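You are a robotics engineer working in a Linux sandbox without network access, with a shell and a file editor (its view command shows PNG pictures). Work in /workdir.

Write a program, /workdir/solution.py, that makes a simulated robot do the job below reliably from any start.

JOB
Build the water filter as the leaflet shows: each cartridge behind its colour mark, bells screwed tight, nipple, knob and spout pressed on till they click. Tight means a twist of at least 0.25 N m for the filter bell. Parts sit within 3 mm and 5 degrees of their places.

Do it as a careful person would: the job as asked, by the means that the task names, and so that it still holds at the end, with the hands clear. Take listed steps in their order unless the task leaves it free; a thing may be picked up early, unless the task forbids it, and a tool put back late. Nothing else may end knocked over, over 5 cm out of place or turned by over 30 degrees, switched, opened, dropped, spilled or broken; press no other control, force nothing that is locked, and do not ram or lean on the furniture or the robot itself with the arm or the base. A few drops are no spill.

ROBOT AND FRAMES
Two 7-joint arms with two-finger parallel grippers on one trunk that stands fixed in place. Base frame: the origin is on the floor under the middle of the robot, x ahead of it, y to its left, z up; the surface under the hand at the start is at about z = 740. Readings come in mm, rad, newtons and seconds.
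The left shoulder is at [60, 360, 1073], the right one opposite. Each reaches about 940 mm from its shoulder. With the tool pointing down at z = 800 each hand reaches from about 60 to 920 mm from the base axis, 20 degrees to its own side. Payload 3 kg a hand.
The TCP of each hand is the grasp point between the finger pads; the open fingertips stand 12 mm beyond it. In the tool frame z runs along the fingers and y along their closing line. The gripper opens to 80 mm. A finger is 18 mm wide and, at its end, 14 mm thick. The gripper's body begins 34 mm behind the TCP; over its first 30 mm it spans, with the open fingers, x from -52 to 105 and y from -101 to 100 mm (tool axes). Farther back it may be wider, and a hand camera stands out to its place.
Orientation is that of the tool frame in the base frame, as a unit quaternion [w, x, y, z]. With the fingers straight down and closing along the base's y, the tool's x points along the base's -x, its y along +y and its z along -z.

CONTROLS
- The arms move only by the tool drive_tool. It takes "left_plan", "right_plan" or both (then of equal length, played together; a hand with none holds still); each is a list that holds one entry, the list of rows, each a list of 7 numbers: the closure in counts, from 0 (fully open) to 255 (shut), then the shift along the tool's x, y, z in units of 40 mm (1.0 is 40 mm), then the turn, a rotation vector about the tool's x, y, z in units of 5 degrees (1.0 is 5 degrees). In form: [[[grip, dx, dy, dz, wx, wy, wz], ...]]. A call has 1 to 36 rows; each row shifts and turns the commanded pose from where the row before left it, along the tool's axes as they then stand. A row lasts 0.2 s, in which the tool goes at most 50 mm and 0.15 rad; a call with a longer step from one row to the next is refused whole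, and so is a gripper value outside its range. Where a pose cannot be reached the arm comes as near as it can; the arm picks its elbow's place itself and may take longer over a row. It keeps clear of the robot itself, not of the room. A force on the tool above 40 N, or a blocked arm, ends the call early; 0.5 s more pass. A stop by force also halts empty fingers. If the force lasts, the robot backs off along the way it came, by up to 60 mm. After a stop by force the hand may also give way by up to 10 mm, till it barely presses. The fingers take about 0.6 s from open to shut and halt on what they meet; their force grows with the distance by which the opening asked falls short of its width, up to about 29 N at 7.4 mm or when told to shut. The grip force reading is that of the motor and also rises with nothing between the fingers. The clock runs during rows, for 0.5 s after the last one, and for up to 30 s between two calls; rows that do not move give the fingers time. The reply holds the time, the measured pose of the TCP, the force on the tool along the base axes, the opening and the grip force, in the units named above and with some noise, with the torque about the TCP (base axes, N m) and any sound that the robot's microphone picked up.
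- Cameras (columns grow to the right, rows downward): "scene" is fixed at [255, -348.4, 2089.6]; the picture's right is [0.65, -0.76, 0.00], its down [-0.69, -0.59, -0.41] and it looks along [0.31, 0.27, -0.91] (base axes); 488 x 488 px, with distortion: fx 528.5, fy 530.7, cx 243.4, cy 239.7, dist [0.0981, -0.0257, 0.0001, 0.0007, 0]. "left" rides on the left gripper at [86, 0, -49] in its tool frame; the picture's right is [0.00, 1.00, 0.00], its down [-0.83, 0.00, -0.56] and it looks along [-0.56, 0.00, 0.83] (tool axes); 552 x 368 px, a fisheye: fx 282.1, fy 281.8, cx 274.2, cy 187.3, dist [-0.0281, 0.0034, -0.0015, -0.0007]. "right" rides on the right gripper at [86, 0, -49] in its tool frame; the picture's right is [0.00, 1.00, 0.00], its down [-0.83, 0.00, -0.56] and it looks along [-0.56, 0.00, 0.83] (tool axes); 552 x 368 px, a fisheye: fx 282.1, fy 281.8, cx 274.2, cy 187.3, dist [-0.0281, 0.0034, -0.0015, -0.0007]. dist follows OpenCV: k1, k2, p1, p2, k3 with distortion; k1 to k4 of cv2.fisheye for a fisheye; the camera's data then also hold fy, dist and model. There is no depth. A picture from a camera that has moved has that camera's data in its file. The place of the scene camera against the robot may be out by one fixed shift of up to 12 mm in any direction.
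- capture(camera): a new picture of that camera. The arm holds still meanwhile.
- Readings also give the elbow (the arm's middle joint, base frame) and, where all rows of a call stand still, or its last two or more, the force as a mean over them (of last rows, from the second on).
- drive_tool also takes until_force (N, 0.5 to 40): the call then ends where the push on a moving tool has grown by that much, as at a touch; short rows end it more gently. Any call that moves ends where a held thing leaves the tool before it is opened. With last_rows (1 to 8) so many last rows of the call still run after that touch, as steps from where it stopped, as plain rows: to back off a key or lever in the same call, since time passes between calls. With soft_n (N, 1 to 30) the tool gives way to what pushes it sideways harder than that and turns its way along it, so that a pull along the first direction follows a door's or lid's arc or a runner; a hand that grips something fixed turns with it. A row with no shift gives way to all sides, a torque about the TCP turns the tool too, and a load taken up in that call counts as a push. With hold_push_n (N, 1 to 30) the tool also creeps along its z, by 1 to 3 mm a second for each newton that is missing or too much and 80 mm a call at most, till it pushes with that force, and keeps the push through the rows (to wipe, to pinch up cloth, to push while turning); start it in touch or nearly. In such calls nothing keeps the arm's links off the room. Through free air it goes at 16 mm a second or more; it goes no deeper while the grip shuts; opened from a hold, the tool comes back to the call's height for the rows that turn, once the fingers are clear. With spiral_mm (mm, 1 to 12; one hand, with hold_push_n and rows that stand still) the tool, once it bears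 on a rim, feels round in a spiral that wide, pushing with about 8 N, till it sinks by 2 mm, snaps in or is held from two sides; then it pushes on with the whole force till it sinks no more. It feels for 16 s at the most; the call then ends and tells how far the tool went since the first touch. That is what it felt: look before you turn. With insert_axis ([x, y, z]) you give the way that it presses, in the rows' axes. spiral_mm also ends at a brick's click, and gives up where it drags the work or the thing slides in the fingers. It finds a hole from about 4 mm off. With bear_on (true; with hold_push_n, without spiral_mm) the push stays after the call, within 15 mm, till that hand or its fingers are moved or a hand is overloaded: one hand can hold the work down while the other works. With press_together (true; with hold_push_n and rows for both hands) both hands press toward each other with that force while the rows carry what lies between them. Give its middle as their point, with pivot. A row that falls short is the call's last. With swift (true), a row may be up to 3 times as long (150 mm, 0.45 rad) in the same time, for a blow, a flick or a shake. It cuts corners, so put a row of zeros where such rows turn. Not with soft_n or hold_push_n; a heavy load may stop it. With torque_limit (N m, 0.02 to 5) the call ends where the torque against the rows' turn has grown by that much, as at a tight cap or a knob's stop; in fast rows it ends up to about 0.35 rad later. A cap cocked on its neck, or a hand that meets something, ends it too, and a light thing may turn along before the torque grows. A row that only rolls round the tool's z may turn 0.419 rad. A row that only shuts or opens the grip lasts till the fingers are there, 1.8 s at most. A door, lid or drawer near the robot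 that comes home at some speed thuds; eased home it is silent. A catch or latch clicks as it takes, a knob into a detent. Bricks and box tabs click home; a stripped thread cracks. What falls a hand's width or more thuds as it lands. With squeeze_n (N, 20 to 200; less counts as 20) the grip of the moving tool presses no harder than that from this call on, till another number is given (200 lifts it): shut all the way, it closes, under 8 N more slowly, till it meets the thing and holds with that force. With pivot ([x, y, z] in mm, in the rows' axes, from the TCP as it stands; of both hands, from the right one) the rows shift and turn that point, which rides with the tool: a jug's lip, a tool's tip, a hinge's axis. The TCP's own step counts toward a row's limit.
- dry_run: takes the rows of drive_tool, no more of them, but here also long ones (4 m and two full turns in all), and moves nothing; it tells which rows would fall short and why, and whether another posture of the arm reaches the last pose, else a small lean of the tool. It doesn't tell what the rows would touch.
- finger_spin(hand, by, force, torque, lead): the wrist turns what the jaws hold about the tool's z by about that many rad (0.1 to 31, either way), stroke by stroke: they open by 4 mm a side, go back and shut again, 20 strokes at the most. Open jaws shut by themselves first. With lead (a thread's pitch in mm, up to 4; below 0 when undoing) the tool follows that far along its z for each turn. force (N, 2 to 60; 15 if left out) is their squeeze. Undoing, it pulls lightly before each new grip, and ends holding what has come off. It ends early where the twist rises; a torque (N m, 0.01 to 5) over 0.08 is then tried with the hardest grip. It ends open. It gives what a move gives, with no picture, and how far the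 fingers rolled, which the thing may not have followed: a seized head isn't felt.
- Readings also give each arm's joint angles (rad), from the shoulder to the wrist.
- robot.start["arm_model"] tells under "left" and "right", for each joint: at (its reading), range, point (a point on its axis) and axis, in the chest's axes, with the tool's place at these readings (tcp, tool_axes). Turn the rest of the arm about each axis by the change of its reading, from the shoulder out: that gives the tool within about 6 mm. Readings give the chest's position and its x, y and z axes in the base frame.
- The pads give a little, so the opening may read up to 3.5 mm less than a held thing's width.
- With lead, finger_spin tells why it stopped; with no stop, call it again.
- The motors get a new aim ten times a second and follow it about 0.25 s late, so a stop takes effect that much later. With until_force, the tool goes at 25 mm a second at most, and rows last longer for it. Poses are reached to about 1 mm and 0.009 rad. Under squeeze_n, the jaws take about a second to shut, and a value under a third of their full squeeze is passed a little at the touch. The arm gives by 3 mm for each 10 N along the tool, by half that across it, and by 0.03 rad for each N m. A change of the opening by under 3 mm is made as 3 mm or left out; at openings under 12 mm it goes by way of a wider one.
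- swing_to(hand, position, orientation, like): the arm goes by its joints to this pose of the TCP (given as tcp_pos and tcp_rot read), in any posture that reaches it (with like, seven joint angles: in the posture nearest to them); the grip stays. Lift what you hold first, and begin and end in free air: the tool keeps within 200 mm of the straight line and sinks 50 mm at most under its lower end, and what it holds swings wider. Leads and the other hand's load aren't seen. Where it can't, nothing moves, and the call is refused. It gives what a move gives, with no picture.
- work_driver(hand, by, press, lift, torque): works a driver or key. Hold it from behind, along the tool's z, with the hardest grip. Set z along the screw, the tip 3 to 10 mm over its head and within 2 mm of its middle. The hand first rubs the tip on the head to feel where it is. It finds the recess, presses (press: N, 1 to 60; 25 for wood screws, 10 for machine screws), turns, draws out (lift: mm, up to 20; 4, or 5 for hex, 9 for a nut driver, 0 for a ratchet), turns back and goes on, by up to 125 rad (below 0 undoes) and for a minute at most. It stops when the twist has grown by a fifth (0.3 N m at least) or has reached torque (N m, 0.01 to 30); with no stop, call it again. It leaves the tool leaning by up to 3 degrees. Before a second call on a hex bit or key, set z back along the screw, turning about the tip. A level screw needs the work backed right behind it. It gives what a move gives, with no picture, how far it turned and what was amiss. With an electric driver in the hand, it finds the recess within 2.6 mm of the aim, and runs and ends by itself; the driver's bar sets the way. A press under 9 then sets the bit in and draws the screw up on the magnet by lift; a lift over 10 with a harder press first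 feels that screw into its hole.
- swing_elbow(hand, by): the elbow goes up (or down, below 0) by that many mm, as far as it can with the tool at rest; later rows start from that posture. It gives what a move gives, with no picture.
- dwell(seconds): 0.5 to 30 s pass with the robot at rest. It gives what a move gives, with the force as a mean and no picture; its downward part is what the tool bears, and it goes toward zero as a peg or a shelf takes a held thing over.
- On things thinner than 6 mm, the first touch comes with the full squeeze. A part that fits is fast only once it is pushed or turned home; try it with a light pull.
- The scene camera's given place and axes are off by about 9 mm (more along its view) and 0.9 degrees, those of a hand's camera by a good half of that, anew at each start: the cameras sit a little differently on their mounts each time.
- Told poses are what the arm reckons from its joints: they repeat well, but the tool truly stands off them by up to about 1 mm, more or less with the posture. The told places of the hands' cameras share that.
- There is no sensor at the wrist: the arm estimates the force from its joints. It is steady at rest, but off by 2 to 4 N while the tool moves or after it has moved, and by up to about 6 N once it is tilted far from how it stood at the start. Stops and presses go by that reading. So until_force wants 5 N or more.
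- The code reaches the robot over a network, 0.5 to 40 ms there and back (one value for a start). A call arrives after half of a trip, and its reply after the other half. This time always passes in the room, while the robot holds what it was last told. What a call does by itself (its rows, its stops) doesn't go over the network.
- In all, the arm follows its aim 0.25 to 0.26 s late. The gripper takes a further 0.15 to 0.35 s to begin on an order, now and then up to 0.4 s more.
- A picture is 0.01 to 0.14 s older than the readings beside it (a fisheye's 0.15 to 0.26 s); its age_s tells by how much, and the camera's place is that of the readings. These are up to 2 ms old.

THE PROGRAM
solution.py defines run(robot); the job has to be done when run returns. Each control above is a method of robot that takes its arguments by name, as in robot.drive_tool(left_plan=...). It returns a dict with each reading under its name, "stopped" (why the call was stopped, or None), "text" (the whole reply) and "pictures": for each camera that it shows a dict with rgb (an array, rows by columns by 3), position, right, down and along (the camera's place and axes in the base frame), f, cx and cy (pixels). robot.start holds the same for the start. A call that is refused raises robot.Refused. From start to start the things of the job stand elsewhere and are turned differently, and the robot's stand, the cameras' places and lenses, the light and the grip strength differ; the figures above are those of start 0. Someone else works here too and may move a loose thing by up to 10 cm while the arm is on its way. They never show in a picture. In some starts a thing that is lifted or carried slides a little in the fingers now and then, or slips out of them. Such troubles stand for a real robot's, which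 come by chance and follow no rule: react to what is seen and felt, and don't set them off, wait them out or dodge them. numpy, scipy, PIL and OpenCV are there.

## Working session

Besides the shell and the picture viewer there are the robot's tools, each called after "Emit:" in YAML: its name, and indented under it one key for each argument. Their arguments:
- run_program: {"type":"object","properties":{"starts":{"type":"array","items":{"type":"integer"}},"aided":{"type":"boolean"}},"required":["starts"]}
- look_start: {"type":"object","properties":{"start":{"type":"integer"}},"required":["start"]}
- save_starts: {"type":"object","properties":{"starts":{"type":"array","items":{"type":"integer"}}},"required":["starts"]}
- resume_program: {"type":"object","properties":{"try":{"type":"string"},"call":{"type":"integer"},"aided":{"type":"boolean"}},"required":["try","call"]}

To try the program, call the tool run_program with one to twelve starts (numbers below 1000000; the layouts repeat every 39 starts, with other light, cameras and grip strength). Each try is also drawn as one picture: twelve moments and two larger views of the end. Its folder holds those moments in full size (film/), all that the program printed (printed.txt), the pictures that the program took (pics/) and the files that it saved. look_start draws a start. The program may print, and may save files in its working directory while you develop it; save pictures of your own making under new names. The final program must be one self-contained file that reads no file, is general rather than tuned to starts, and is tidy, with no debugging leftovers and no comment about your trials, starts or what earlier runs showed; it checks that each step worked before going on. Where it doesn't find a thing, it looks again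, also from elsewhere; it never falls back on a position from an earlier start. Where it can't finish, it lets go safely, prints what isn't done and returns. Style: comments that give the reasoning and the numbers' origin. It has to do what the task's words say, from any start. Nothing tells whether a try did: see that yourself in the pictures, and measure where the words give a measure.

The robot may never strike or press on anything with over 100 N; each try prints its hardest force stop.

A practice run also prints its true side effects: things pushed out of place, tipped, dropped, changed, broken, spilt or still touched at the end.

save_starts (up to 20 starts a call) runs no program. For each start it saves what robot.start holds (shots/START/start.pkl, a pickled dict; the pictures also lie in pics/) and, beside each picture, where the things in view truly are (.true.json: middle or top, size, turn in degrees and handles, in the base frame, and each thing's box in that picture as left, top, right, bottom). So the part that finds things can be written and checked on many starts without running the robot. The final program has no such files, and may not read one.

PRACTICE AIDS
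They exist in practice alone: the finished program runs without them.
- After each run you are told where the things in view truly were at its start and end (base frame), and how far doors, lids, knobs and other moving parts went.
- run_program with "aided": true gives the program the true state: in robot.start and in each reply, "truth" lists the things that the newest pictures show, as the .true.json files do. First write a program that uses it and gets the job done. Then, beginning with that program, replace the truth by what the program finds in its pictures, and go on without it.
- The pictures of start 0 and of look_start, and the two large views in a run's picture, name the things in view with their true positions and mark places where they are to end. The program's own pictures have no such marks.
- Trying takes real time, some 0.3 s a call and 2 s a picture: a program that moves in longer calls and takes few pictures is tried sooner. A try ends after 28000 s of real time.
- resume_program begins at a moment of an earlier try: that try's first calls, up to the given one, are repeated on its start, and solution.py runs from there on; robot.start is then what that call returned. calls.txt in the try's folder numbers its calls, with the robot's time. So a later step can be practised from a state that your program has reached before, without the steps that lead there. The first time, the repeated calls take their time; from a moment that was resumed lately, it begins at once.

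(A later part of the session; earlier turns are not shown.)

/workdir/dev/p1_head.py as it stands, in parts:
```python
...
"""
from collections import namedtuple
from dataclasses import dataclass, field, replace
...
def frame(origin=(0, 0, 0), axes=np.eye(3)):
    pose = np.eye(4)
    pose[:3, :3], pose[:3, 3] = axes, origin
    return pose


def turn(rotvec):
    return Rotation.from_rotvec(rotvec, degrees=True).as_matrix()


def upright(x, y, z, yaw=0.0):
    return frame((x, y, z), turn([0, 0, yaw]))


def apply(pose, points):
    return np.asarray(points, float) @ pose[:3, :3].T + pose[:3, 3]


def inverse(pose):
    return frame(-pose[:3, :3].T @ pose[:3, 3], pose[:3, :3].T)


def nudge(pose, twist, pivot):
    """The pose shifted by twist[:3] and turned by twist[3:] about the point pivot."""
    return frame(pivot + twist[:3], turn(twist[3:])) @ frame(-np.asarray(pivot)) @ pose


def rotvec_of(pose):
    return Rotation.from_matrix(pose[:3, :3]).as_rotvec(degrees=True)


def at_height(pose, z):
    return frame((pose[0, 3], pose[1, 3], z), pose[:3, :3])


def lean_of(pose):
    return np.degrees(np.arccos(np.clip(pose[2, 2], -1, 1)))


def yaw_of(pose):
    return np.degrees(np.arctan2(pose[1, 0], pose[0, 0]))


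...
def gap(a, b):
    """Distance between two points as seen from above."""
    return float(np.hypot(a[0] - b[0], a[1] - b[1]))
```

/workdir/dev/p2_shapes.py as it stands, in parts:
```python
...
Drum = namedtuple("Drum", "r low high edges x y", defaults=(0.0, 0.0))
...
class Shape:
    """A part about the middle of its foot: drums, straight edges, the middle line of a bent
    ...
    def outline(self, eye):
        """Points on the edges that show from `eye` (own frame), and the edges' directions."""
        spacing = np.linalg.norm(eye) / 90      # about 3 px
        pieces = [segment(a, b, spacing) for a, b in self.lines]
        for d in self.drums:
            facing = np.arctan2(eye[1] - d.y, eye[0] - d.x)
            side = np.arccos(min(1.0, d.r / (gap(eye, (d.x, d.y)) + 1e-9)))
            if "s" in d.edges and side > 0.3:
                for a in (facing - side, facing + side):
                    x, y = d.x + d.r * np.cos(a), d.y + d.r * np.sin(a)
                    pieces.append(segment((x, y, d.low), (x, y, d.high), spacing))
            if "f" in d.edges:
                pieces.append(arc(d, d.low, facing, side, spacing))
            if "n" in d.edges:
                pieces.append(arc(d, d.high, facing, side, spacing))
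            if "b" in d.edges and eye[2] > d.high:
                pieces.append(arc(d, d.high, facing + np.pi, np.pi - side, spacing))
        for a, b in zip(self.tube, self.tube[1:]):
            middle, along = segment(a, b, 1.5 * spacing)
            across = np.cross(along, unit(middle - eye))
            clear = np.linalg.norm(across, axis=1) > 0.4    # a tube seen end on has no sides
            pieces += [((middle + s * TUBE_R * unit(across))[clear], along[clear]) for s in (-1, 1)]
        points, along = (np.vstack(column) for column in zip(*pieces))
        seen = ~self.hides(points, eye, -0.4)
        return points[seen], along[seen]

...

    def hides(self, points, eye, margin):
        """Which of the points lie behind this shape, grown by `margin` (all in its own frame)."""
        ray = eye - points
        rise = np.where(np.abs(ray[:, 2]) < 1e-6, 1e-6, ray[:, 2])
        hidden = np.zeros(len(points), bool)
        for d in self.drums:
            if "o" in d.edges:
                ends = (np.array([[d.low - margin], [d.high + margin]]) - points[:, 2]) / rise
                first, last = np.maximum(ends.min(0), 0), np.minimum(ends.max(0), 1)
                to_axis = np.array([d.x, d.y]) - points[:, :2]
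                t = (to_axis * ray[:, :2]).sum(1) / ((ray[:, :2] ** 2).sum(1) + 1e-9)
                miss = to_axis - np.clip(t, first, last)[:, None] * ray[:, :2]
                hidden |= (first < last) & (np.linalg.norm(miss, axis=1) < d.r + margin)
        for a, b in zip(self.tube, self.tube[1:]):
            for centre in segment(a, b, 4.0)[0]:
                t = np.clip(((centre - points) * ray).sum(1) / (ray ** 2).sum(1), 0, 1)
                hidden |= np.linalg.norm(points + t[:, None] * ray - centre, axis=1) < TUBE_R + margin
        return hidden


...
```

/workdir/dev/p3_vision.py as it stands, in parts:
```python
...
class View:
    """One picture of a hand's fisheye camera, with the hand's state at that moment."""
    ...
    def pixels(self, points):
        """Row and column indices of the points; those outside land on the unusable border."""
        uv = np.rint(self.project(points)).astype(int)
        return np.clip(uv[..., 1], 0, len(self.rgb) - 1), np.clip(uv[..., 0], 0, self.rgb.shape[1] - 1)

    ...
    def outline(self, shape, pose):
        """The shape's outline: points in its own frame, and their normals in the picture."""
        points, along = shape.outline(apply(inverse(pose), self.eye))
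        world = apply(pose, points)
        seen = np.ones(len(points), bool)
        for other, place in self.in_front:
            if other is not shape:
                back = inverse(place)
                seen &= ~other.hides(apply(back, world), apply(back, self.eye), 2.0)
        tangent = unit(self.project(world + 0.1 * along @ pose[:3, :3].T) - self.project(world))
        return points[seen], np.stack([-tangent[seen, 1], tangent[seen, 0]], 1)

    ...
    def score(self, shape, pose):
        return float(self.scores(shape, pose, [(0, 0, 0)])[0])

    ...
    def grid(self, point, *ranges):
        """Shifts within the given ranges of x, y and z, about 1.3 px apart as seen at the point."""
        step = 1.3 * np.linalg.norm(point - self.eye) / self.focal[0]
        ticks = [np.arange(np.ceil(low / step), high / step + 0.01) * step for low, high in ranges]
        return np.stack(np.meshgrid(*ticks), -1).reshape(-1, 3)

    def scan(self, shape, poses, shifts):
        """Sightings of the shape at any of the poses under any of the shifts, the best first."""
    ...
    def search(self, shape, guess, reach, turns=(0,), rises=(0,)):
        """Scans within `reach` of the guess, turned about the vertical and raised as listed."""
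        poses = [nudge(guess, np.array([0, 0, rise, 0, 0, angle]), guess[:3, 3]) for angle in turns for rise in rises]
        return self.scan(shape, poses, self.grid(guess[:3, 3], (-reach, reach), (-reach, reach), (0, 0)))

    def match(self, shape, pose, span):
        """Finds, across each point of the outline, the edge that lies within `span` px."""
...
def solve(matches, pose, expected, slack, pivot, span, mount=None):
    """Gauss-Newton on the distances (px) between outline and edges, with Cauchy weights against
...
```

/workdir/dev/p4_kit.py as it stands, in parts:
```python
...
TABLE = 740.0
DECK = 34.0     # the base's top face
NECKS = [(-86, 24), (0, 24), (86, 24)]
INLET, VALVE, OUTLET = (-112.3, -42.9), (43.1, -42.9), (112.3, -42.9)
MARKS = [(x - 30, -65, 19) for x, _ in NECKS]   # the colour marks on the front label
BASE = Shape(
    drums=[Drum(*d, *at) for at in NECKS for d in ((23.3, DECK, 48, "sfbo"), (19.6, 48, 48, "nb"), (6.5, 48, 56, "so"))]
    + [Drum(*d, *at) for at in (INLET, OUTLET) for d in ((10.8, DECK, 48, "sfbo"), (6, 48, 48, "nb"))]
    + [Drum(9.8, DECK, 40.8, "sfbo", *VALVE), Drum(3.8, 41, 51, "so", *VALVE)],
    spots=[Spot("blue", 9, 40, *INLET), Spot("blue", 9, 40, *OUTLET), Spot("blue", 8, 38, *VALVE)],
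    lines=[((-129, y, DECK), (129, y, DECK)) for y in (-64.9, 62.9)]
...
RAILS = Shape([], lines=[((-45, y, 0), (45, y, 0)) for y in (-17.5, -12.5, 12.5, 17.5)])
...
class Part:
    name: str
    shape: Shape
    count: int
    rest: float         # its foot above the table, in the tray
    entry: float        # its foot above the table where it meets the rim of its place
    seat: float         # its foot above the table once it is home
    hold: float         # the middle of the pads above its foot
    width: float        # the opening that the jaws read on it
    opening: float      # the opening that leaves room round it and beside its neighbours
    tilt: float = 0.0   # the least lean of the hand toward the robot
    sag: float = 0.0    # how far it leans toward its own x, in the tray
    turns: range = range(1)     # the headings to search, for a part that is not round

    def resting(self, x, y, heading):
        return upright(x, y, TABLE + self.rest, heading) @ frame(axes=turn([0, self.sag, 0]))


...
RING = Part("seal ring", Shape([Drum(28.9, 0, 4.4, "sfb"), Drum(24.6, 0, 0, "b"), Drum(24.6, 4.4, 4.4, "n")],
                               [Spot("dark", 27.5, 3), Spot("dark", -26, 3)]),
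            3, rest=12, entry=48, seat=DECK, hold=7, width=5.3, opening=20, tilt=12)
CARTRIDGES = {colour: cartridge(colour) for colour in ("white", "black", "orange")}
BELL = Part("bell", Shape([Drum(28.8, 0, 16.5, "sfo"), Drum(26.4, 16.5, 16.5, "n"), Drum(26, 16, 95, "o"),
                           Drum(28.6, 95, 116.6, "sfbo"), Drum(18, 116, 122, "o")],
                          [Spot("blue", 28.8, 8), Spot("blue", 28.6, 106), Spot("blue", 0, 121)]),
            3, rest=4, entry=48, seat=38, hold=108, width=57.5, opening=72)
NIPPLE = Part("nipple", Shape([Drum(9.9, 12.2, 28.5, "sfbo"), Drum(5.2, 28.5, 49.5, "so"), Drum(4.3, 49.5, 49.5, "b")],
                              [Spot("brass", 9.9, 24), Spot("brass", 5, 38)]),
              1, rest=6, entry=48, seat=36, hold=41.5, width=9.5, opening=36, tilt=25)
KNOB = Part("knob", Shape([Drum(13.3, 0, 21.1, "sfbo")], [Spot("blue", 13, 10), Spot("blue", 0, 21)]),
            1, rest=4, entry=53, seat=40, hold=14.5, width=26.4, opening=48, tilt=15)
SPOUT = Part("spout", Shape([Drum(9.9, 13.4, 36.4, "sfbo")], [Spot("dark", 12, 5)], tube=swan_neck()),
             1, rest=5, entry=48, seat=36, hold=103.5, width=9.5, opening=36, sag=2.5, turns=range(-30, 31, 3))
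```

View /workdir/v/a.png

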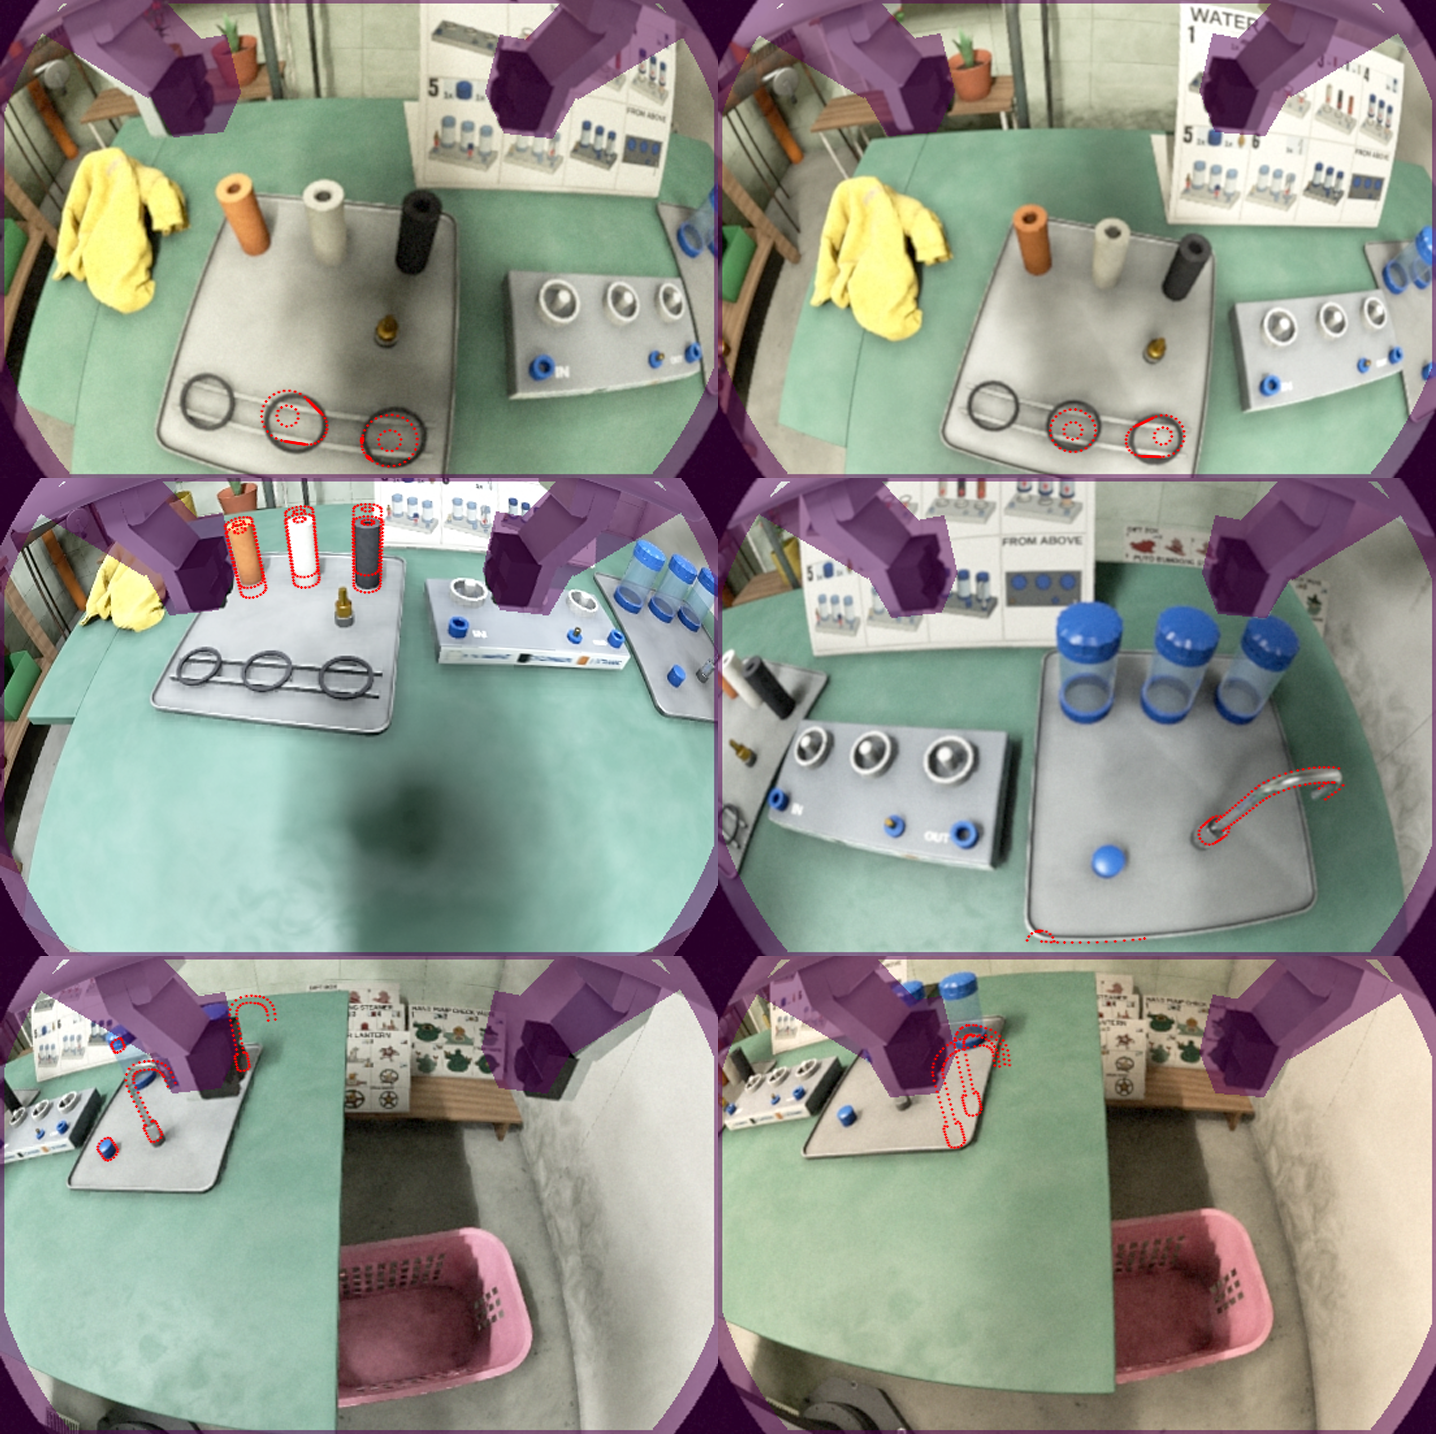

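```bash
cd /workdir/dev; python3 - <<'E'
s=open('p2_shapes.py').read()
s=s.replace('''    def hides(self''','''    def solid(self, margin, at=(0, 0, 0)):
        """The shape, shifted and grown, as something that hides but has no edges to go by."""
        x, y, z = at
        return Shape([Drum(d.r + margin, d.low + z - margin, d.high + z + margin, "o", d.x + x, d.y + y)
                      for d in self.drums], tube=[np.add(p, at) for p in self.tube])

    def hides(self''')
s=s.replace("seen = ~self.hides(points, eye, -0.4)","seen = ~self.hides(points, eye, -0.4)    # shrunk, so that it does not hide its own edges")
open('p2_shapes.py','w').write(s)
s=open('p3_vision.py').read()
s=s.replace('''            if other is not shape:
                back = inverse(place)
                seen &= ~other.hides(apply(back, world), apply(back, self.eye), 2.0)
''','''            if other is not shape:
                back = inverse(place)
                seen &= ~other.solid(1.5).hides(apply(back, world), apply(back, self.eye), 0.5)
''')
open('p3_vision.py','w').write(s)
s=open('p4_kit.py').read()
s=s.replace("hold: float         # the middle of the pads above its foot","hold: float         # the fingertips' lowest point above its foot")
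s=s.replace("hold=78","hold=69").replace("hold=7,","hold=-2,").replace("hold=108","hold=98").replace("hold=41.5","hold=29.5").replace("hold=14.5","hold=3.5").replace("hold=103.5","hold=94.5")
open('p4_kit.py','w').write(s)
s=open('p1_head.py').read()
s=s.replace("from collections import","import re\nfrom collections import")
s=s.replace('''def lean_of(''','''def raised(pose, rise):
    return frame((0, 0, rise)) @ pose


def lean_of(''')
open('p1_head.py','w').write(s)
E
cat > p5_hand.py <<'E'


# ---------------------------------------------------------------- hands

class Trouble(Exception):
    """Something went amiss that a fresh attempt may cure."""


def aiming(heading, tilt):
    """Tool axes with the fingers closing level, across `heading`, and leaning out along it."""
    return turn([0, 0, heading]) @ turn([0, -tilt, 0]) @ np.diag([-1.0, 1.0, -1.0])


def grasp_at(height, tilt, heading=0.0, aside=0.0):
    """The tool's pose in a part's frame that sets the pads astride the part's axis, with the
    fingertips' lowest corner at `height`. The 17 mm pads have their middle 2.9 mm beyond the TCP."""
    drop = 9.1 * np.cos(np.radians(tilt)) + 9 * np.sin(np.radians(tilt))
    return frame((0, aside, height + drop), aiming(heading, tilt)) @ frame((0, 0, -2.9))


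def headroom(tool, opening, posts):
    """How far the hand, coming down to this pose, stays from the nearest of the posts."""
    half = opening / 2
    boxes = [((-25, -101, -45), (25, 101, -34)), ((-32, -101, -105), (32, 101, -45)),     # body
             ((-53, -17, -88), (-32, 17, -42)), ((32, -22, -90), (112, 22, -48))]         # camera and its mount
    for s in (-1, 1):
        boxes += [((-9, s * half, -8), (9, s * (half + 16), 12)), ((-9, s * half, -34), (9, s * (half + 40), -18))]
    points = apply(tool, np.vstack([
        np.stack(np.meshgrid(*(np.linspace(a, b, int(abs(b - a) / 10) + 2) for a, b in zip(*box))), -1).reshape(-1, 3)
        for box in boxes]))
    beside = np.linalg.norm(points[:, None, :2] - posts[:, :2], axis=2) - posts[:, 3]
    return np.maximum(beside, points[:, None, 2] - posts[:, 2]).min()


class Hand:
    """One arm with its gripper and camera. Rows act on the commanded pose, so that is tracked
    as `aim`, beside the measured `pose`."""

    def __init__(self, robot, side):
        self.robot, self.side = robot, side
        self.outward = 1 if side == "left" else -1
        self.shoulder = np.array([60, 360 * self.outward, 1073])
        self.mount = np.eye(4)
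        self.closure = 0
        self.clicked = False
        self.note(robot.start)
        self.aim = self.pose

    def note(self, reply):
        w, *xyz = reply[f"{self.side}_tcp_rot"]
        self.pose = frame(reply[f"{self.side}_tcp_pos"], Rotation.from_quat([*xyz, w]).as_matrix())
        self.opening = reply[f"{self.side}_opening"]
        self.push = reply.get(f"{self.side}_mean force", reply[f"{self.side}_wrist_force"])[2]
        self.clicked |= bool(re.search(r"heard:.*(snap|click)", reply["text"]))
        return reply

    def still(self, count):
        return [[self.closure, 0, 0, 0, 0, 0, 0]] * count

    def rows_to(self, goal, step):
        """Rows of at most `step` mm and 8 degrees (a row may turn 8.6) from the aim to the goal."""
        way = inverse(self.aim) @ goal
        shift, spin = way[:3, 3], rotvec_of(way)
        count = int(max(1, np.ceil(np.linalg.norm(shift) / step - 1e-6), np.ceil(np.linalg.norm(spin) / 8)))
        self.aim = goal
        return [[self.closure, *(turn(-spin * i / count) @ shift / count / 40).tolist(), *(spin / count / 5).tolist()]
                for i in range(count)]

    def drive(self, rows, **options):
        """Plays the rows. Returns why they were stopped, or None."""
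        for i in range(0, len(rows), 36):
            reply = self.note(self.robot.drive_tool(**{f"{self.side}_plan": [rows[i:i + 36]]}, **options))
            if reply["stopped"]:
                self.aim = self.pose
                return reply["stopped"]
        return None

    def move(self, *goals, step=45):
        """Moves through free air. The arm lags by a good row, so a still row after each leg
        keeps it from cutting the corner, and two at the end bring it to rest for a picture."""
        rows = [row for goal in goals for row in self.rows_to(goal, step) + self.still(1)]
        stopped = self.drive(rows + self.still(1))
        if stopped:
            raise Trouble(f"the {self.side} hand was {stopped}")
        if np.linalg.norm(self.pose[:3, 3] - self.aim[:3, 3]) > 4:
            self.aim = self.pose
            raise Trouble(f"the {self.side} hand fell short of its goal")

    def travel(self, goal, height):
        """Goes to the goal, with the TCP at `height` or above on the way across."""
        legs = [at_height(pose, height) for pose in (self.aim, goal) if pose[2, 3] < height - 1]
        self.move(*legs, goal)

    def lower(self, goal, force=8, step=5):
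        """Goes down to the goal, or till the push has grown by `force`. True if it touched."""
        touched = self.drive(self.rows_to(goal, step) + self.still(2), until_force=force) is not None
        if touched:
            self.aim = at_height(goal, self.pose[2, 3])
        return touched

    def grip(self, opening, squeeze=200):
        self.closure = round(255 * (1 - opening / 80))
        self.drive(self.still(1), squeeze_n=squeeze)

    def holds(self, part):
        """The pads give, so the opening may read up to 3.5 mm under a held thing's width."""
        return self.closure == 255 and abs(self.opening - part.width) < min(3.5, part.width / 2)

    def look(self):
        return View(self.robot.capture(camera=self.side)["pictures"][self.side], self.pose, self.opening, self.mount)

    def park(self):
        """Up and back over its own tray, out of the other arm's way."""
        goal = frame((480, 380 * self.outward, 1060), aiming(0, 0))
        if not np.allclose(self.aim, goal):
            self.travel(goal, 980)

    def heading_to(self, point):
        return np.degrees(np.arctan2(*(point - self.shoulder)[1::-1]))

    def tilt_to_reach(self, point, heights):
        """The least lean that lets the TCP stand over the point at all these heights. The wrist
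        lies 207 mm behind the TCP and 88 mm toward the shoulder, and keeps 8 mm short of the
        719 mm that the stretched arm spans."""
        tilts = np.radians(np.arange(35))[:, None]
        out = gap(point, self.shoulder) - 88 * np.cos(tilts) - 207 * np.sin(tilts)
        up = np.array(heights) + 207 * np.cos(tilts) - 88 * np.sin(tilts) - self.shoulder[2]
        return int((np.hypot(out, up).max(1) > 711).sum())
E
cat > p6_job.py <<'E'


# ---------------------------------------------------------------- the job

CLEAR = TABLE + 185     # hands and loads cross at this height, 25 mm over a mounted bell
ATTEMPTS = 5


class Job:
    def __init__(self, robot):
        self.robot = robot
        self.left, self.right = Hand(robot, "left"), Hand(robot, "right")
        self.kit = {self.left: [RING, *CARTRIDGES.values(), NIPPLE], self.right: [BELL, KNOB, SPOUT]}
        self.base = None        # the base's pose, as last seen
        self.assembly = BASE    # the base's shape with what has been built onto it
        self.trays = {}         # about where each hand's tray has its middle
        self.marks = []         # the colour in front of each neck
        self.grasp = None       # the tool's pose in the frame of the held part
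        self.source = None      # where the held part was taken from

    def steps(self):
        """The leaflet's steps as (name, hand, action). Each hand serves its farthest neck
        first, so that it never reaches over what it has already put on."""
        left, right = self.left, self.right
        yield "finding the base with the right hand", right, lambda: self.calibrate(right)
        yield "finding the base with the left hand", left, lambda: self.calibrate(left)
        for i in (2, 1, 0):
            yield f"seal ring {i + 1}", left, lambda i=i: self.lay_ring(NECKS[i])
        for i in (2, 1, 0):
            yield f"cartridge {i + 1}", left, lambda i=i: self.set_on(left, CARTRIDGES[self.marks[i]], NECKS[i], DECK)
        for i in (0, 1, 2):
            yield f"setting on bell {i + 1}", right, lambda i=i: self.set_on(right, BELL, NECKS[i], THREAD)
            yield f"screwing bell {i + 1} tight", None, lambda i=i: self.screw(NECKS[i])
        yield "nipple", left, lambda: self.press_on(left, NIPPLE, INLET)
        yield "knob", right, lambda: self.press_on(right, KNOB, VALVE)
        yield "spout", right, lambda: self.press_on(right, SPOUT, OUTLET)

    # ------------------------------------------------------------ seeing

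    def take_turn(self, hand):
        (self.right if hand is self.left else self.left).park()

    def find_base(self, hand):
        """Searches the table in front of the robot, from one viewpoint after another."""
        for x, y in ((560, 150), (480, 0), (620, 40)):
            hand.travel(frame((x, y * hand.outward, 1060), aiming(0, 0)), 1040)
            hits = hand.look().search(self.assembly, upright(700, 0, TABLE, -90), 250, range(-30, 31, 2))
            if hits and hits[0].score > 0.35:
                self.base = hits[0].pose
                return
        raise Trouble("the base is not in view")

    def track_base(self, views):
        """Refits the base. It stands loose, and each arm sees it a millimetre or two apart."""
        for reach, turns in ((5, (-2, -1, 0, 1, 2)), (130, range(-30, 31, 2))):
            for hit in views[-1].search(self.assembly, self.base, reach, turns)[:1]:
                seen = fit(views if reach == 5 else views[-1:], self.assembly, hit.pose, (3, 3, 0.3, 0, 0, 1))
                if seen.score > 0.4:
                    self.base = at_height(seen.pose, TABLE)
                    return
        raise Trouble("the base is not where it was")

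    def calibrate(self, hand):
        """The camera sits some millimetres off its told place. Pictures of the base from several
        heights, headings and leans give both that offset and the base's pose."""
        self.take_turn(hand)
        self.find_base(hand)
        centre = self.base[:3, 3]
        heading = hand.heading_to(centre)
        views, matches = [], []
        for back, z, yaw, tilt in ((110, 1020, heading / 2, 0), (70, 930, heading + 65, 0), (70, 930, heading - 65, 0),
                                   (80, 890, 0, 0), (60, 860, heading / 2, 22)):
            hand.move(at_height(frame(centre + turn([0, 0, heading]) @ (-back, 0, 0), aiming(yaw, tilt)), z))
            views.append(hand.look())
            for hit in views[-1].search(BASE, self.base, 22, (-2, 0, 2), (-10, -5, 0, 5, 10))[:1]:
                seen = fit(views[-1:], BASE, hit.pose, (5, 5, 5, 1, 1, 2))
                if seen.score > 0.45:
                    matches.append(views[-1].match(BASE, seen.pose, 1.5))
        base, mount = self.base, hand.mount
        for span in (30, 3, 2, 1.5):
            matches = matches if span > 2 else [view.match(BASE, base, span) for view in views]
            base, mount = solve(matches, base, self.base, (30, 30, 0, 0, 0, 10), (0, 0, 0), span, mount)
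        if min(view.score(BASE, base) for view in views) < 0.45:
            raise Trouble("the pictures of the base disagree")
        self.base, hand.mount = base, mount
        self.trays[hand] = apply(base, (-320 * hand.outward, 10, 0))
        self.read_marks(views[-1])

    def read_marks(self, view):
        """Of the three marks the orange one has the least blue; of the others, black is the darker."""
        tones = view.tones[view.pixels(apply(self.base, MARKS))]
        orange = np.argmin((tones[:, 2] + 0.05) / (tones[:, 0] + 0.05))
        black = min((i for i in range(3) if i != orange), key=lambda i: tones[i].sum())
        self.marks = ["orange" if i == orange else "black" if i == black else "white" for i in range(3)]

    def loose(self, view, hand, part):
        """Where parts of this kind stand about the hand's tray, the surest first."""
        guess = part.resting(*self.trays[hand][:2], yaw_of(self.base))
        height = part.shape.posts(np.eye(4))[:, 2].max()
        poses = []
        for hit in view.search(part.shape, guess, 230, part.turns):
            x, y, _ = apply(inverse(self.base), hit.pose[:3, 3])
            on_base = abs(x) < 145 and abs(y) < 75
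            end_on = gap(hit.pose[:3, 3], view.eye) < 0.6 * height      # too few edges to tell by
            if hit.score > 0.45 and not on_base and not end_on:
                poses.append(hit.pose)
        return poses[:part.count]

    def find(self, hand, part):
        """Surveys the tray. Returns the picture, the part's pose and the posts to stay clear of."""
        for back, aside in ((110, 0), (180, 80), (150, -80), (40, 0)):
            hand.travel(at_height(frame(self.trays[hand] + (-back, aside, 0), aiming(0, 0)), 1060), CLEAR + 15)
            view = hand.look()
            found = [(p, pose) for p in self.kit[hand] for pose in self.loose(view, hand, p)]
            for wanted in (pose for p, pose in found if p is part):
                posts = [p.shape.posts(pose) for p, pose in found if gap(pose[:3, 3], wanted[:3, 3]) > 30]
                return view, wanted, np.vstack([self.assembly.posts(self.base), *posts])
        raise Trouble(f"no {part.name} is in view")

    def sight(self, hand, part, pose, reach, earlier=()):
        """Looks at a standing part from close by. Returns the pictures so far and its pose."""
        views = [*earlier, hand.look()]
        shape = replace(part.shape, spots=[])   # colours are unsure in the hand's shadow
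        is_round = len(part.turns) == 1
        for hit in views[-1].search(shape, pose, reach, (0,) if is_round else (-4, -2, 0, 2, 4))[:1]:
            seen = fit(views, shape, hit.pose, (5, 5, 0.5, 0, 0, 0) if is_round else (5, 5, 0.5, 2, 2, 5))
            if seen.score > 0.25:
                return views, seen.pose
        raise Trouble(f"the {part.name} is no longer where it was")

    def sight_held(self, hand, part, view):
        """Measures how the part sits in the fingers: it can slide between the pads and swing
        about their closing line, but hardly move otherwise."""
        shape = replace(part.shape, spots=[])
        expected = hand.pose @ inverse(self.grasp)
        pads, closing = apply(hand.pose, (0, 0, 2.9)), hand.pose[:3, 1]
        swings = [nudge(expected, np.r_[0, 0, 0, angle * closing], pads) for angle in np.arange(-9, 9.1, 1.5)]
        slides = view.grid(pads, (-3, 3), (0, 0), (-20, 12)) @ np.c_[np.cross(closing, (0, 0, 1)), closing, (0, 0, 1)].T
        hit = view.scan(shape, swings, slides)[0]
        slack = (1, 0.5, 4, 1.5, 4, 0) if len(part.turns) == 1 else (1, 1, 4, 3, 4, 5)
        seen = fit([view], shape, hit.pose, slack, (0, 0, part.hold + 10), expected)
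        if seen.score < 0.25:
            raise Trouble(f"the {part.name} is not seen in the fingers")
        self.grasp = inverse(seen.pose) @ hand.pose
        view.in_front = [(shape, seen.pose)]

    def inspect(self, hand, part, at, foot):
        """Backs off upward and looks at a part that has been let go, with its foot expected at
        that height. Returns how far it is off in height, or raises if it is not there."""
        hand.move(raised(hand.aim, 25), step=15)
        hand.move(at_height(hand.aim, max(CLEAR + 15, hand.aim[2, 3] + 50)))
        view = hand.look()
        shape = replace(part.shape, spots=[])
        view.in_front = [(shape, self.place_of(part, at, foot))]
        self.track_base([view])
        view.in_front = [(self.assembly, self.base)]
        place = self.place_of(part, at, foot)
        hit = view.scan(shape, [place], view.grid(place[:3, 3], (-1, 1), (-1, 1), (-8, 14)))[0]
        seen = fit([view], shape, hit.pose, (0.5, 0.5, 8, 2, 2, 0 if len(part.turns) == 1 else 5), expected=place)
        if seen.score < 0.3 or gap(seen.pose[:3, 3], place[:3, 3]) > 3 or lean_of(seen.pose) > 5:
            raise Trouble(f"the {part.name} does not sit in its place")
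        return seen.pose[2, 3] - place[2, 3]

    # ------------------------------------------------------------ handling

    def place_of(self, part, at, foot):
        """A part's pose on the base. The spout's arc, along its own x, points to the front."""
        return self.base @ upright(*at, foot, -90)

    def best_heading(self, pose, grasp, opening, heading, posts):
        """Turns a round part's pose so that the hand comes as near to `heading` as it can with
        10 mm of room all round, or else with the most room."""
        def turned(angle):
            return upright(*pose[:3, 3], heading + angle)
        return turned(max(range(-60, 61, 5), key=lambda angle: min(
            headroom(turned(angle) @ grasp, opening, posts), 10) - 0.03 * abs(angle)))

    def pick(self, hand, part, at):
        """Takes the part, with the hand already leaning as it will have to at the part's place."""
        hand.grip(part.opening)
        view, pose, posts = self.find(hand, part)
        heights = np.array([TABLE + part.seat, CLEAR]) + part.hold + 15
        tilt = max(part.tilt, *(hand.tilt_to_reach(p, heights) for p in (pose[:3, 3], apply(self.base, (*at, 0)))))
        if part is RING:
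            # A ring is pinched by its wall, between the rails, on the side away from the tray's rim.
            rails = view.search(RAILS, pose, 2, range(-20, 21))[0].pose
            pose = upright(*pose[:3, 3], yaw_of(rails) + 90)
            grasp = grasp_at(part.hold, tilt, aside=np.copysign(26.7, self.trays[hand][1] - pose[1, 3]))
        elif part is SPOUT:
            # The arc passes under the camera, 20 degrees to one side so that the foot stays in view.
            grasp = grasp_at(part.hold, tilt, heading=200)
        else:
            grasp = grasp_at(part.hold, tilt)
            pose = self.best_heading(pose, grasp, part.opening, hand.heading_to(pose[:3, 3]), posts)
        hand.travel(raised(pose @ grasp, 80), CLEAR + 15)
        views, pose = self.sight(hand, part, pose, 14)
        hand.move(raised(pose @ grasp, 65))
        if hand.lower(pose @ grasp):
            raise Trouble(f"the hand met something on its way to the {part.name}")
        # Someone may have moved it meanwhile, so look once more before the fingers shut.
        _, last = self.sight(hand, part, pose, 3, views)
        if gap(last[:3, 3], pose[:3, 3]) > 3:
            raise Trouble(f"the {part.name} is not between the fingers")
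        hand.grip(0, squeeze=20 if part is RING else 200)
        if not hand.holds(part):
            raise Trouble(f"the fingers missed the {part.name}")
        self.grasp, self.source = grasp, pose
        hand.move(raised(hand.aim, 25), step=10)    # gently, out of its holder

    def bring(self, hand, part, at):
        """Fetches the part unless it is in hand, and lines it up 8 mm over its place. Part and
        place show in one picture, so what is left of the camera's error cancels."""
        self.take_turn(hand)
        if not hand.holds(part):
            self.pick(hand, part, at)
        place = self.place_of(part, at, 0)
        if part is not SPOUT:
            place = self.best_heading(raised(place, part.seat), self.grasp, part.opening,
                                      hand.heading_to(place[:3, 3]), self.posts_beside(at))
        place = inverse(self.base) @ at_height(place, TABLE)
        views = []
        for foot in (CLEAR - TABLE, part.entry + 12):
            goal = self.base @ raised(place, foot) @ self.grasp
            if views:
                hand.move(raised(goal, 70), goal) if goal[2, 3] + 75 < hand.aim[2, 3] else hand.move(goal)
            else:
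                hand.travel(goal, goal[2, 3])
            if not hand.holds(part):
                raise Trouble(f"the {part.name} slipped out")
            views.append(hand.look())
            self.sight_held(hand, part, views[-1])
            self.track_base(views)
        # The joints stop a little short of their aim; the same shortfall is added ahead.
        shortfall = hand.aim[:3, 3] - hand.pose[:3, 3]
        hand.move(frame(shortfall) @ self.base @ raised(place, part.entry + 6) @ self.grasp)

    def posts_beside(self, at):
        posts = self.assembly.posts(self.base)
        return posts[np.linalg.norm(posts[:, :2] - apply(self.base, (*at, 0))[:2], axis=1) > 5]

    def foot(self, hand):
        """Height of the held part's foot above the table."""
        return (hand.pose @ inverse(self.grasp))[2, 3] - TABLE

    def built(self, part, at):
        self.assembly = replace(self.assembly, drums=self.assembly.drums + part.shape.solid(2, (*at, part.seat)).drums)

    def lay_ring(self, at):
        """The finger inside the ring cannot pass the neck's rim, so the ring is let go level,
        with the fingertips 1 mm over the rim, and drops round the neck."""
        hand = self.left
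        self.bring(hand, RING, at)
        hand.lower(raised(hand.aim, RING.entry - RING.hold + 1 - self.foot(hand)), force=6, step=2)
        hand.grip(13)   # any wider and the inner finger would meet the spigot
        if self.inspect(hand, RING, at, RING.seat) > 2.5:
            raise Trouble("the ring hangs on the neck")
        self.built(RING, at)

    def set_on(self, hand, part, at, foot):
        """Lowers a cartridge or a bell till it stands, with its foot at that height."""
        self.bring(hand, part, at)
        hand.lower(raised(hand.aim, foot - 5 - self.foot(hand)), force=6, step=3)
        if self.foot(hand) > foot + 4:
            raise Trouble(f"the {part.name} stopped on the rim")
        hand.grip(part.opening)
        if self.inspect(hand, part, at, foot) > 3:
            raise Trouble(f"the {part.name} stands too high")
        self.built(part, at)

    def screw(self, at):
        """Screws a bell down with the hand that is nearer, since it has to stand upright."""
        spot = apply(self.base, (*at, 0))
        hand = min(self.kit, key=lambda h: gap(h.shoulder, spot))
        self.take_turn(hand)
        hand.grip(BELL.opening)
        grasp = grasp_at(BELL.hold + 1, 0, heading=hand.heading_to(spot) - yaw_of(self.base))
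        hand.travel(self.base @ upright(*at, THREAD + 55) @ grasp, CLEAR + 25)
        self.track_base([hand.look()])
        hand.move(self.base @ upright(*at, THREAD + 35) @ grasp)
        if hand.lower(self.base @ upright(*at, THREAD) @ grasp):
            raise Trouble("the hand met something on its way to the bell")
        # The thread has a pitch of 3.5 mm and takes about two turns. 0.4 N m leaves a good margin
        # over the 0.25 asked for, and does not yet swing the loose base round.
        reply = hand.note(self.robot.finger_spin(hand=hand.side, by=22, force=20, torque=0.4, lead=3.5))
        hand.aim = hand.pose
        hand.move(raised(hand.aim, 50), frame(raised(hand.aim, 50)[:3, 3], aiming(45, 0)))
        hand.move(self.base @ upright(*at, THREAD + 50) @ grasp)
        if "rose to the torque" not in reply["text"]:
            raise Trouble("the bell is not tight yet")
        self.assembly, whole = replace(self.assembly, drums=self.assembly.drums[:-len(BELL.shape.drums)]), self.assembly
        try:
            if self.inspect(hand, BELL, at, BELL.seat) > 3:
                raise Trouble("the bell jammed before it was down")
        finally:
            self.assembly = whole

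    def press_on(self, hand, part, at):
        """Pushes a part home till it clicks."""
        self.bring(hand, part, at)
        hand.clicked, idle = False, hand.push
        hand.lower(raised(hand.aim, part.seat - 8 - self.foot(hand)), force=12, step=1.5)
        if not hand.clicked and self.foot(hand) > part.entry - 4:
            raise Trouble(f"the {part.name} stopped on the rim")
        # The arm gives about 1 mm for 2 N, so 1.5 mm steps stay short of the robot's 40 N stop.
        for _ in range(30):
            if hand.clicked or hand.push - idle > 34:
                break
            hand.drive(hand.rows_to(raised(hand.aim, -1.5), 5) + hand.still(3))
        hand.drive(hand.rows_to(at_height(hand.aim, hand.pose[2, 3] + 0.5), 5) + hand.still(1))
        if not hand.clicked:
            raise Trouble(f"the {part.name} did not click")
        hand.grip(part.opening)
        self.inspect(hand, part, at, part.seat)
        self.built(part, at)

    # ------------------------------------------------------------ running

    def back_off(self):
        for hand in self.kit:
            if hand.aim[2, 3] < CLEAR + 15:
                hand.drive(hand.rows_to(raised(hand.aim, 30), 10) + hand.still(1))

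    def attempt(self, name, action):
        for _ in range(ATTEMPTS):
            try:
                action()
                return True
            except Trouble as trouble:
                print(f"{name}: {trouble}")
                self.back_off()
        return False


def run(robot):
    job = Job(robot)
    steps = list(job.steps())
    for i, (name, hand, action) in enumerate(steps):
        if not job.attempt(name, action):
            print("Not done:", ", ".join(step[0] for step in steps[i:]))
            break
    else:
        print("The filter is built.")
    for hand in job.kit:
        hand.park()
E
python3 - <<'E'
s=open('/workdir/dev/p4_kit.py').read()
s=s.replace("NECKS = [","THREAD = 45.0   # a bell's foot where it comes to rest on the neck's thread\nNECKS = [",1)
open('/workdir/dev/p4_kit.py','w').write(s)
E
cat > p9_debug.py <<'E'


# ================================================================ DEBUG (development only)
import pickle, time, traceback
np.set_printoptions(suppress=True, precision=2, linewidth=220)
_LOG = open("log.txt", "w"); _T = [0.0]; _N = [0]; _FITS = []; _VIEWS = {}; _JOB = []
def log(*a):
    _LOG.write("%6.1f " % _T[0] + " ".join(str(x) for x in a) + "\n"); _LOG.flush()
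_print = print
def print(*a):
    log("PRINT", *a); _print("%.0f" % _T[0], " ".join(str(x) for x in a)[:110])
_note = Hand.note
def note(self, r):
    _note(self, r); _T[0] = r["time_s"]; h = self.side
    extra = [l[:230] for l in r["text"].split("\n") if l and not l.startswith(("left", "right", "chest", "time", "stops so"))]
    aim = getattr(self, "aim", self.pose)
    log("  #%d" % _N[0], h[0], self.pose[:3, 3], "hd%.0f tl%.0f" % (np.degrees(np.arctan2(-self.pose[0, 1], self.pose[1, 1])), 180 - lean_of(self.pose)),
        "e", self.pose[:3, 3] - aim[:3, 3], rotvec_of(self.pose @ inverse(aim)), "F", r.get(h + "_mean force", r[h + "_wrist_force"]), "o", self.opening, "g", r[h + "_grasp_force"], extra or "")
    return r
Hand.note = note
class Spy:
    def __init__(s, robot): s.r = robot; s.start = robot.start; s.Refused = robot.Refused; s.last = None
    def __getattr__(s, n):
        def f(**k):
            _N[0] += 1; s.last = getattr(s.r, n)(**k); return s.last
        return f
_look = Hand.look
def look(self):
    v = _look(self); r = self.robot.last; v.n = _N[0]; v.truth = r.get("truth") or []
    pic = dict(r["pictures"][self.side]); pic["rgb"] = cv2.imencode(".jpg", pic["rgb"], [1, 98])[1]
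    _VIEWS[v.n] = dict(pic=pic, tool=v.tool, opening=v.opening, mount=self.mount, side=self.side, truth=v.truth, t=_T[0]); return v
Hand.look = look
_NAMES = {28.9: "ring", 17.9: "cartridge", 28.8: "bell", 13.3: "knob", 23.3: "base"}
_fit = fit
def fit(views, shape, pose, slack, pivot=(0, 0, 0), expected=None):
    s = _fit(views, shape, pose, slack, pivot, expected); v = views[-1]
    name = "spout" if shape.tube else _NAMES.get(shape.drums[0].r, "nipple")
    c = apply(s.pose, {"ring": (0, 0, 2), "cartridge": (0, 0, 48), "bell": (0, 0, 60), "knob": (0, 0, 11), "base": (0, 0, 29), "nipple": (0, 0, 24), "spout": (29, 0, 72)}[name])
    T = sorted((t for t in v.truth if name in t["name"]), key=lambda t: np.linalg.norm(c - t["centre"]))
    e = inverse(pose if expected is None else expected) @ s.pose
    log("     fit", name, "v%d" % v.n, "sc %.2f" % s.score, s.pose[:3, 3], "lean", s.pose[:2, 2] * 57.3, "yaw %.1f" % yaw_of(s.pose), "vs exp", e[:3, 3], rotvec_of(e),
        *(("| err", c - T[0]["centre"], "tilt", T[0]["tilt"], "yaw", T[0]["yaw"]) if T else ()))
    _FITS.append(dict(n=v.n, name=name, shape=([tuple(d) for d in shape.drums], shape.lines, shape.tube), pose=s.pose, guess=pose, expected=expected, score=s.score,
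                      front=[(([tuple(d) for d in o.drums], o.lines, o.tube), p) for o, p in v.in_front if o is not shape]))
    return s
_attempt = Job.attempt
def attempt(self, name, action):
    if SKIP and name in SKIP: return True
    if STOP and name.startswith(STOP): raise KeyboardInterrupt
    log("STEP", name, "call", _N[0], "STATE", repr(dict(base=self.base if self.base is None else self.base.round(5).tolist(), mounts=[h.mount.round(5).tolist() for h in self.kit],
        trays=[self.trays[h].round(1).tolist() for h in self.kit if h in self.trays], marks=self.marks, drums=[tuple(d) for d in self.assembly.drums[len(BASE.drums):]], closure=[h.closure for h in self.kit])))
    return _attempt(self, name, action)
Job.attempt = attempt
_init = Job.__init__
def init(self, robot):
    _init(self, robot)
    if STATE:
        self.base = np.array(STATE["base"]); self.marks = STATE["marks"]; self.assembly = replace(BASE, drums=BASE.drums + [Drum(*d) for d in STATE["drums"]])
        for h, m, t, c in zip(self.kit, STATE["mounts"], STATE["trays"], STATE["closure"]): h.mount = np.array(m); self.trays[h] = np.array(t); h.closure = c
Job.__init__ = init
_run = run
def run(robot):
    spy = Spy(robot)
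    if STATE: spy.start = robot.dwell(seconds=0.5)
    try: _run(spy)
    except KeyboardInterrupt: pass
    except Exception: log(traceback.format_exc()); _print(traceback.format_exc()[-600:])
    pickle.dump(dict(views=_VIEWS, fits=_FITS), open("debug.pkl", "wb")); _print("end %.0f s, %d calls" % (_T[0], _N[0]))
E
cat > build.py <<'E'
"""build.py [debug] [stop=NAME] [from=RUN:STEP] [extra=FILE]"""
import sys,re,glob
D='/workdir/dev/'; a=dict((x.split('=',1)+[1])[:2] for x in sys.argv[1:])
src=''.join(open(f).read() for f in sorted(glob.glob(D+'p[1-6]_*.py')))
if a:
    state=skip=None
    if 'from' in a:
        run,step=a['from'].split(':'); skip=[]
        for l in open(glob.glob(f'/workdir/runs/{run}*/log.txt')[0]):
            m=re.match(r'\s*[\d.]+ STEP (.*) call (\d+) STATE (.*)',l)
            if m:
                if m[1].startswith(step): state=m[3]; print('resume at call',m[2]); break
                skip.append(m[1])
    src+=f"\nSTATE = {state}\nSKIP = {skip}\nSTOP = {a.get('stop')!r}\n"
    if 'extra' in a: src+=open(D+a['extra']).read()
    src+=open(D+'p9_debug.py').read()
compile(src,'s','exec'); open('/workdir/solution.py','w').write(src); print(len(src.split('\n')),'lines')
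E
python3 build.py debug "stop=setting on bell 1"; cd ..; python3 -c "import solution"; rm -f log.txt; head -5 runs/016_start12/calls.txt
```

```text
980 lines
1 1.1 s drive_tool
2 1.1 s capture
3 2.7 s drive_tool
4 2.7 s capture
5 4.2 s drive_tool
```

Emit:
run_program:
  starts: [1,13]
  aided: true

```text
start 1: the program ran to its end; ended at 152 s after 106 calls; force stops 0; side effects: none; picture: runs/017_start1/film.png
truly, at the start (base frame, mm): filter base middle [648.0, -26.0, 769.0], turned -96.0 degrees; seal ring middle [593.0, 399.0, 754.0], turned -98.0 degrees; sediment cartridge middle [767.0, 286.0, 792.0], turned -98.0 degrees; seal ring middle [581.0, 312.0, 754.0], turned -98.0 degrees; carbon cartridge middle [755.0, 199.0, 792.0], turned -98.0 degrees; seal ring middle [569.0, 224.0, 754.0], turned -98.0 degrees; ceramic cartridge middle [779.0, 373.0, 792.0], turned -98.0 degrees; filter bell middle [771.0, -263.0, 804.0], turned -95.0 degrees; filter bell middle [763.0, -351.0, 804.0], turned -95.0 degrees; filter bell middle [756.0, -439.0, 804.0], turned -95.0 degrees; hose nipple middle [668.0, 229.0, 770.0], turned -98.0 degrees; swan spout middle [604.0, -389.0, 817.0], turned -5.0 degrees; tap knob middle [595.0, -266.0, 755.0], turned -95.0 degrees; aluminium tray middle [678.0, 298.0, 749.0], turned -98.0 degrees; baking tray middle [678.0, -344.0, 749.0], turned -95.0 degrees
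truly, at the end (base frame, mm): filter base middle [649.0, -25.0, 769.0], turned -96.0 degrees; seal ring middle [664.0, -114.0, 776.0], turned -125.0 degrees; sediment cartridge middle [767.0, 286.0, 792.0], turned -98.0 degrees; seal ring middle [664.0, -113.0, 784.0], turned -131.0 degrees; carbon cartridge middle [755.0, 199.0, 792.0], turned -98.0 degrees; seal ring middle [665.0, -114.0, 780.0], turned -132.0 degrees; ceramic cartridge middle [779.0, 373.0, 792.0], turned -98.0 degrees; filter bell middle [771.0, -263.0, 804.0], turned -95.0 degrees; filter bell middle [763.0, -351.0, 804.0], turned -95.0 degrees; filter bell middle [756.0, -439.0, 804.0], turned -95.0 degrees; hose nipple middle [668.0, 229.0, 770.0], turned -98.0 degrees; swan spout middle [604.0, -389.0, 817.0], turned -5.0 degrees; tap knob middle [595.0, -266.0, 755.0], turned -95.0 degrees; baking tray middle [678.0, -344.0, 749.0], turned -95.0 degrees; aluminium tray middle [678.0, 298.0, 749.0], turned -98.0 degrees
68 seal ring 3: the ring hangs on the neck
96 seal ring 3: the ring hangs on the neck
126 seal ring 3: the ring hangs on the neck
136 seal ring 3: no seal ring is in view
146 seal ring 3: the seal ring is no longer where it was
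148 Not done: seal ring 3, seal ring 2, seal ring 1, cartridge 3, cartridge 2, cartridge 1, setting on bell 1, scr
end 152 s, 106 calls

start 13: the program ran to its end; ended at 156 s after 107 calls; force stops 0; side effects: none; picture: runs/017_start13/film.png
truly, at the start (base frame, mm): filter base middle [761.0, 17.0, 769.0], turned -89.0 degrees; seal ring middle [673.0, 449.0, 754.0], turned -93.0 degrees; sediment cartridge middle [856.0, 350.0, 792.0], turned -93.0 degrees; seal ring middle [668.0, 361.0, 754.0], turned -93.0 degrees; carbon cartridge middle [851.0, 262.0, 792.0], turned -93.0 degrees; seal ring middle [663.0, 273.0, 754.0], turned -93.0 degrees; ceramic cartridge middle [861.0, 438.0, 792.0], turned -93.0 degrees; filter bell middle [843.0, -207.0, 804.0], turned -84.0 degrees; filter bell middle [852.0, -295.0, 804.0], turned -84.0 degrees; filter bell middle [861.0, -382.0, 804.0], turned -84.0 degrees; hose nipple middle [762.0, 286.0, 770.0], turned -93.0 degrees; swan spout middle [703.0, -362.0, 817.0], turned 6.0 degrees; tap knob middle [671.0, -243.0, 755.0], turned -84.0 degrees; aluminium tray middle [766.0, 356.0, 749.0], turned -93.0 degrees; baking tray middle [768.0, -304.0, 749.0], turned -84.0 degrees
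truly, at the end (base frame, mm): filter base middle [761.0, 17.0, 769.0], turned -89.0 degrees; seal ring middle [787.0, -69.0, 776.0], turned -116.0 degrees; sediment cartridge middle [856.0, 350.0, 792.0], turned -93.0 degrees; seal ring middle [785.0, 18.0, 782.0], turned -124.0 degrees; carbon cartridge middle [851.0, 263.0, 792.0], turned -93.0 degrees; seal ring middle [785.0, 18.0, 786.0], turned -109.0 degrees; ceramic cartridge middle [861.0, 438.0, 792.0], turned -93.0 degrees; filter bell middle [843.0, -207.0, 804.0], turned -84.0 degrees; filter bell middle [852.0, -295.0, 804.0], turned -84.0 degrees; filter bell middle [861.0, -382.0, 804.0], turned -84.0 degrees; hose nipple middle [762.0, 286.0, 770.0], turned -93.0 degrees; swan spout middle [703.0, -362.0, 817.0], turned 6.0 degrees; tap knob middle [671.0, -243.0, 755.0], turned -84.0 degrees; aluminium tray middle [766.0, 356.0, 749.0], turned -93.0 degrees; baking tray middle [768.0, -304.0, 749.0], turned -84.0 degrees
95 seal ring 2: the ring hangs on the neck
107 seal ring 2: the hand met something on its way to the seal ring
135 seal ring 2: the ring hangs on the neck
142 seal ring 2: the seal ring is no longer where it was
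150 seal ring 2: the seal ring is no longer where it was
152 Not done: seal ring 2, seal ring 1, cartridge 3, cartridge 2, cartridge 1, setting on bell 1, screwing bell 1 
end 156 s, 107 calls
```

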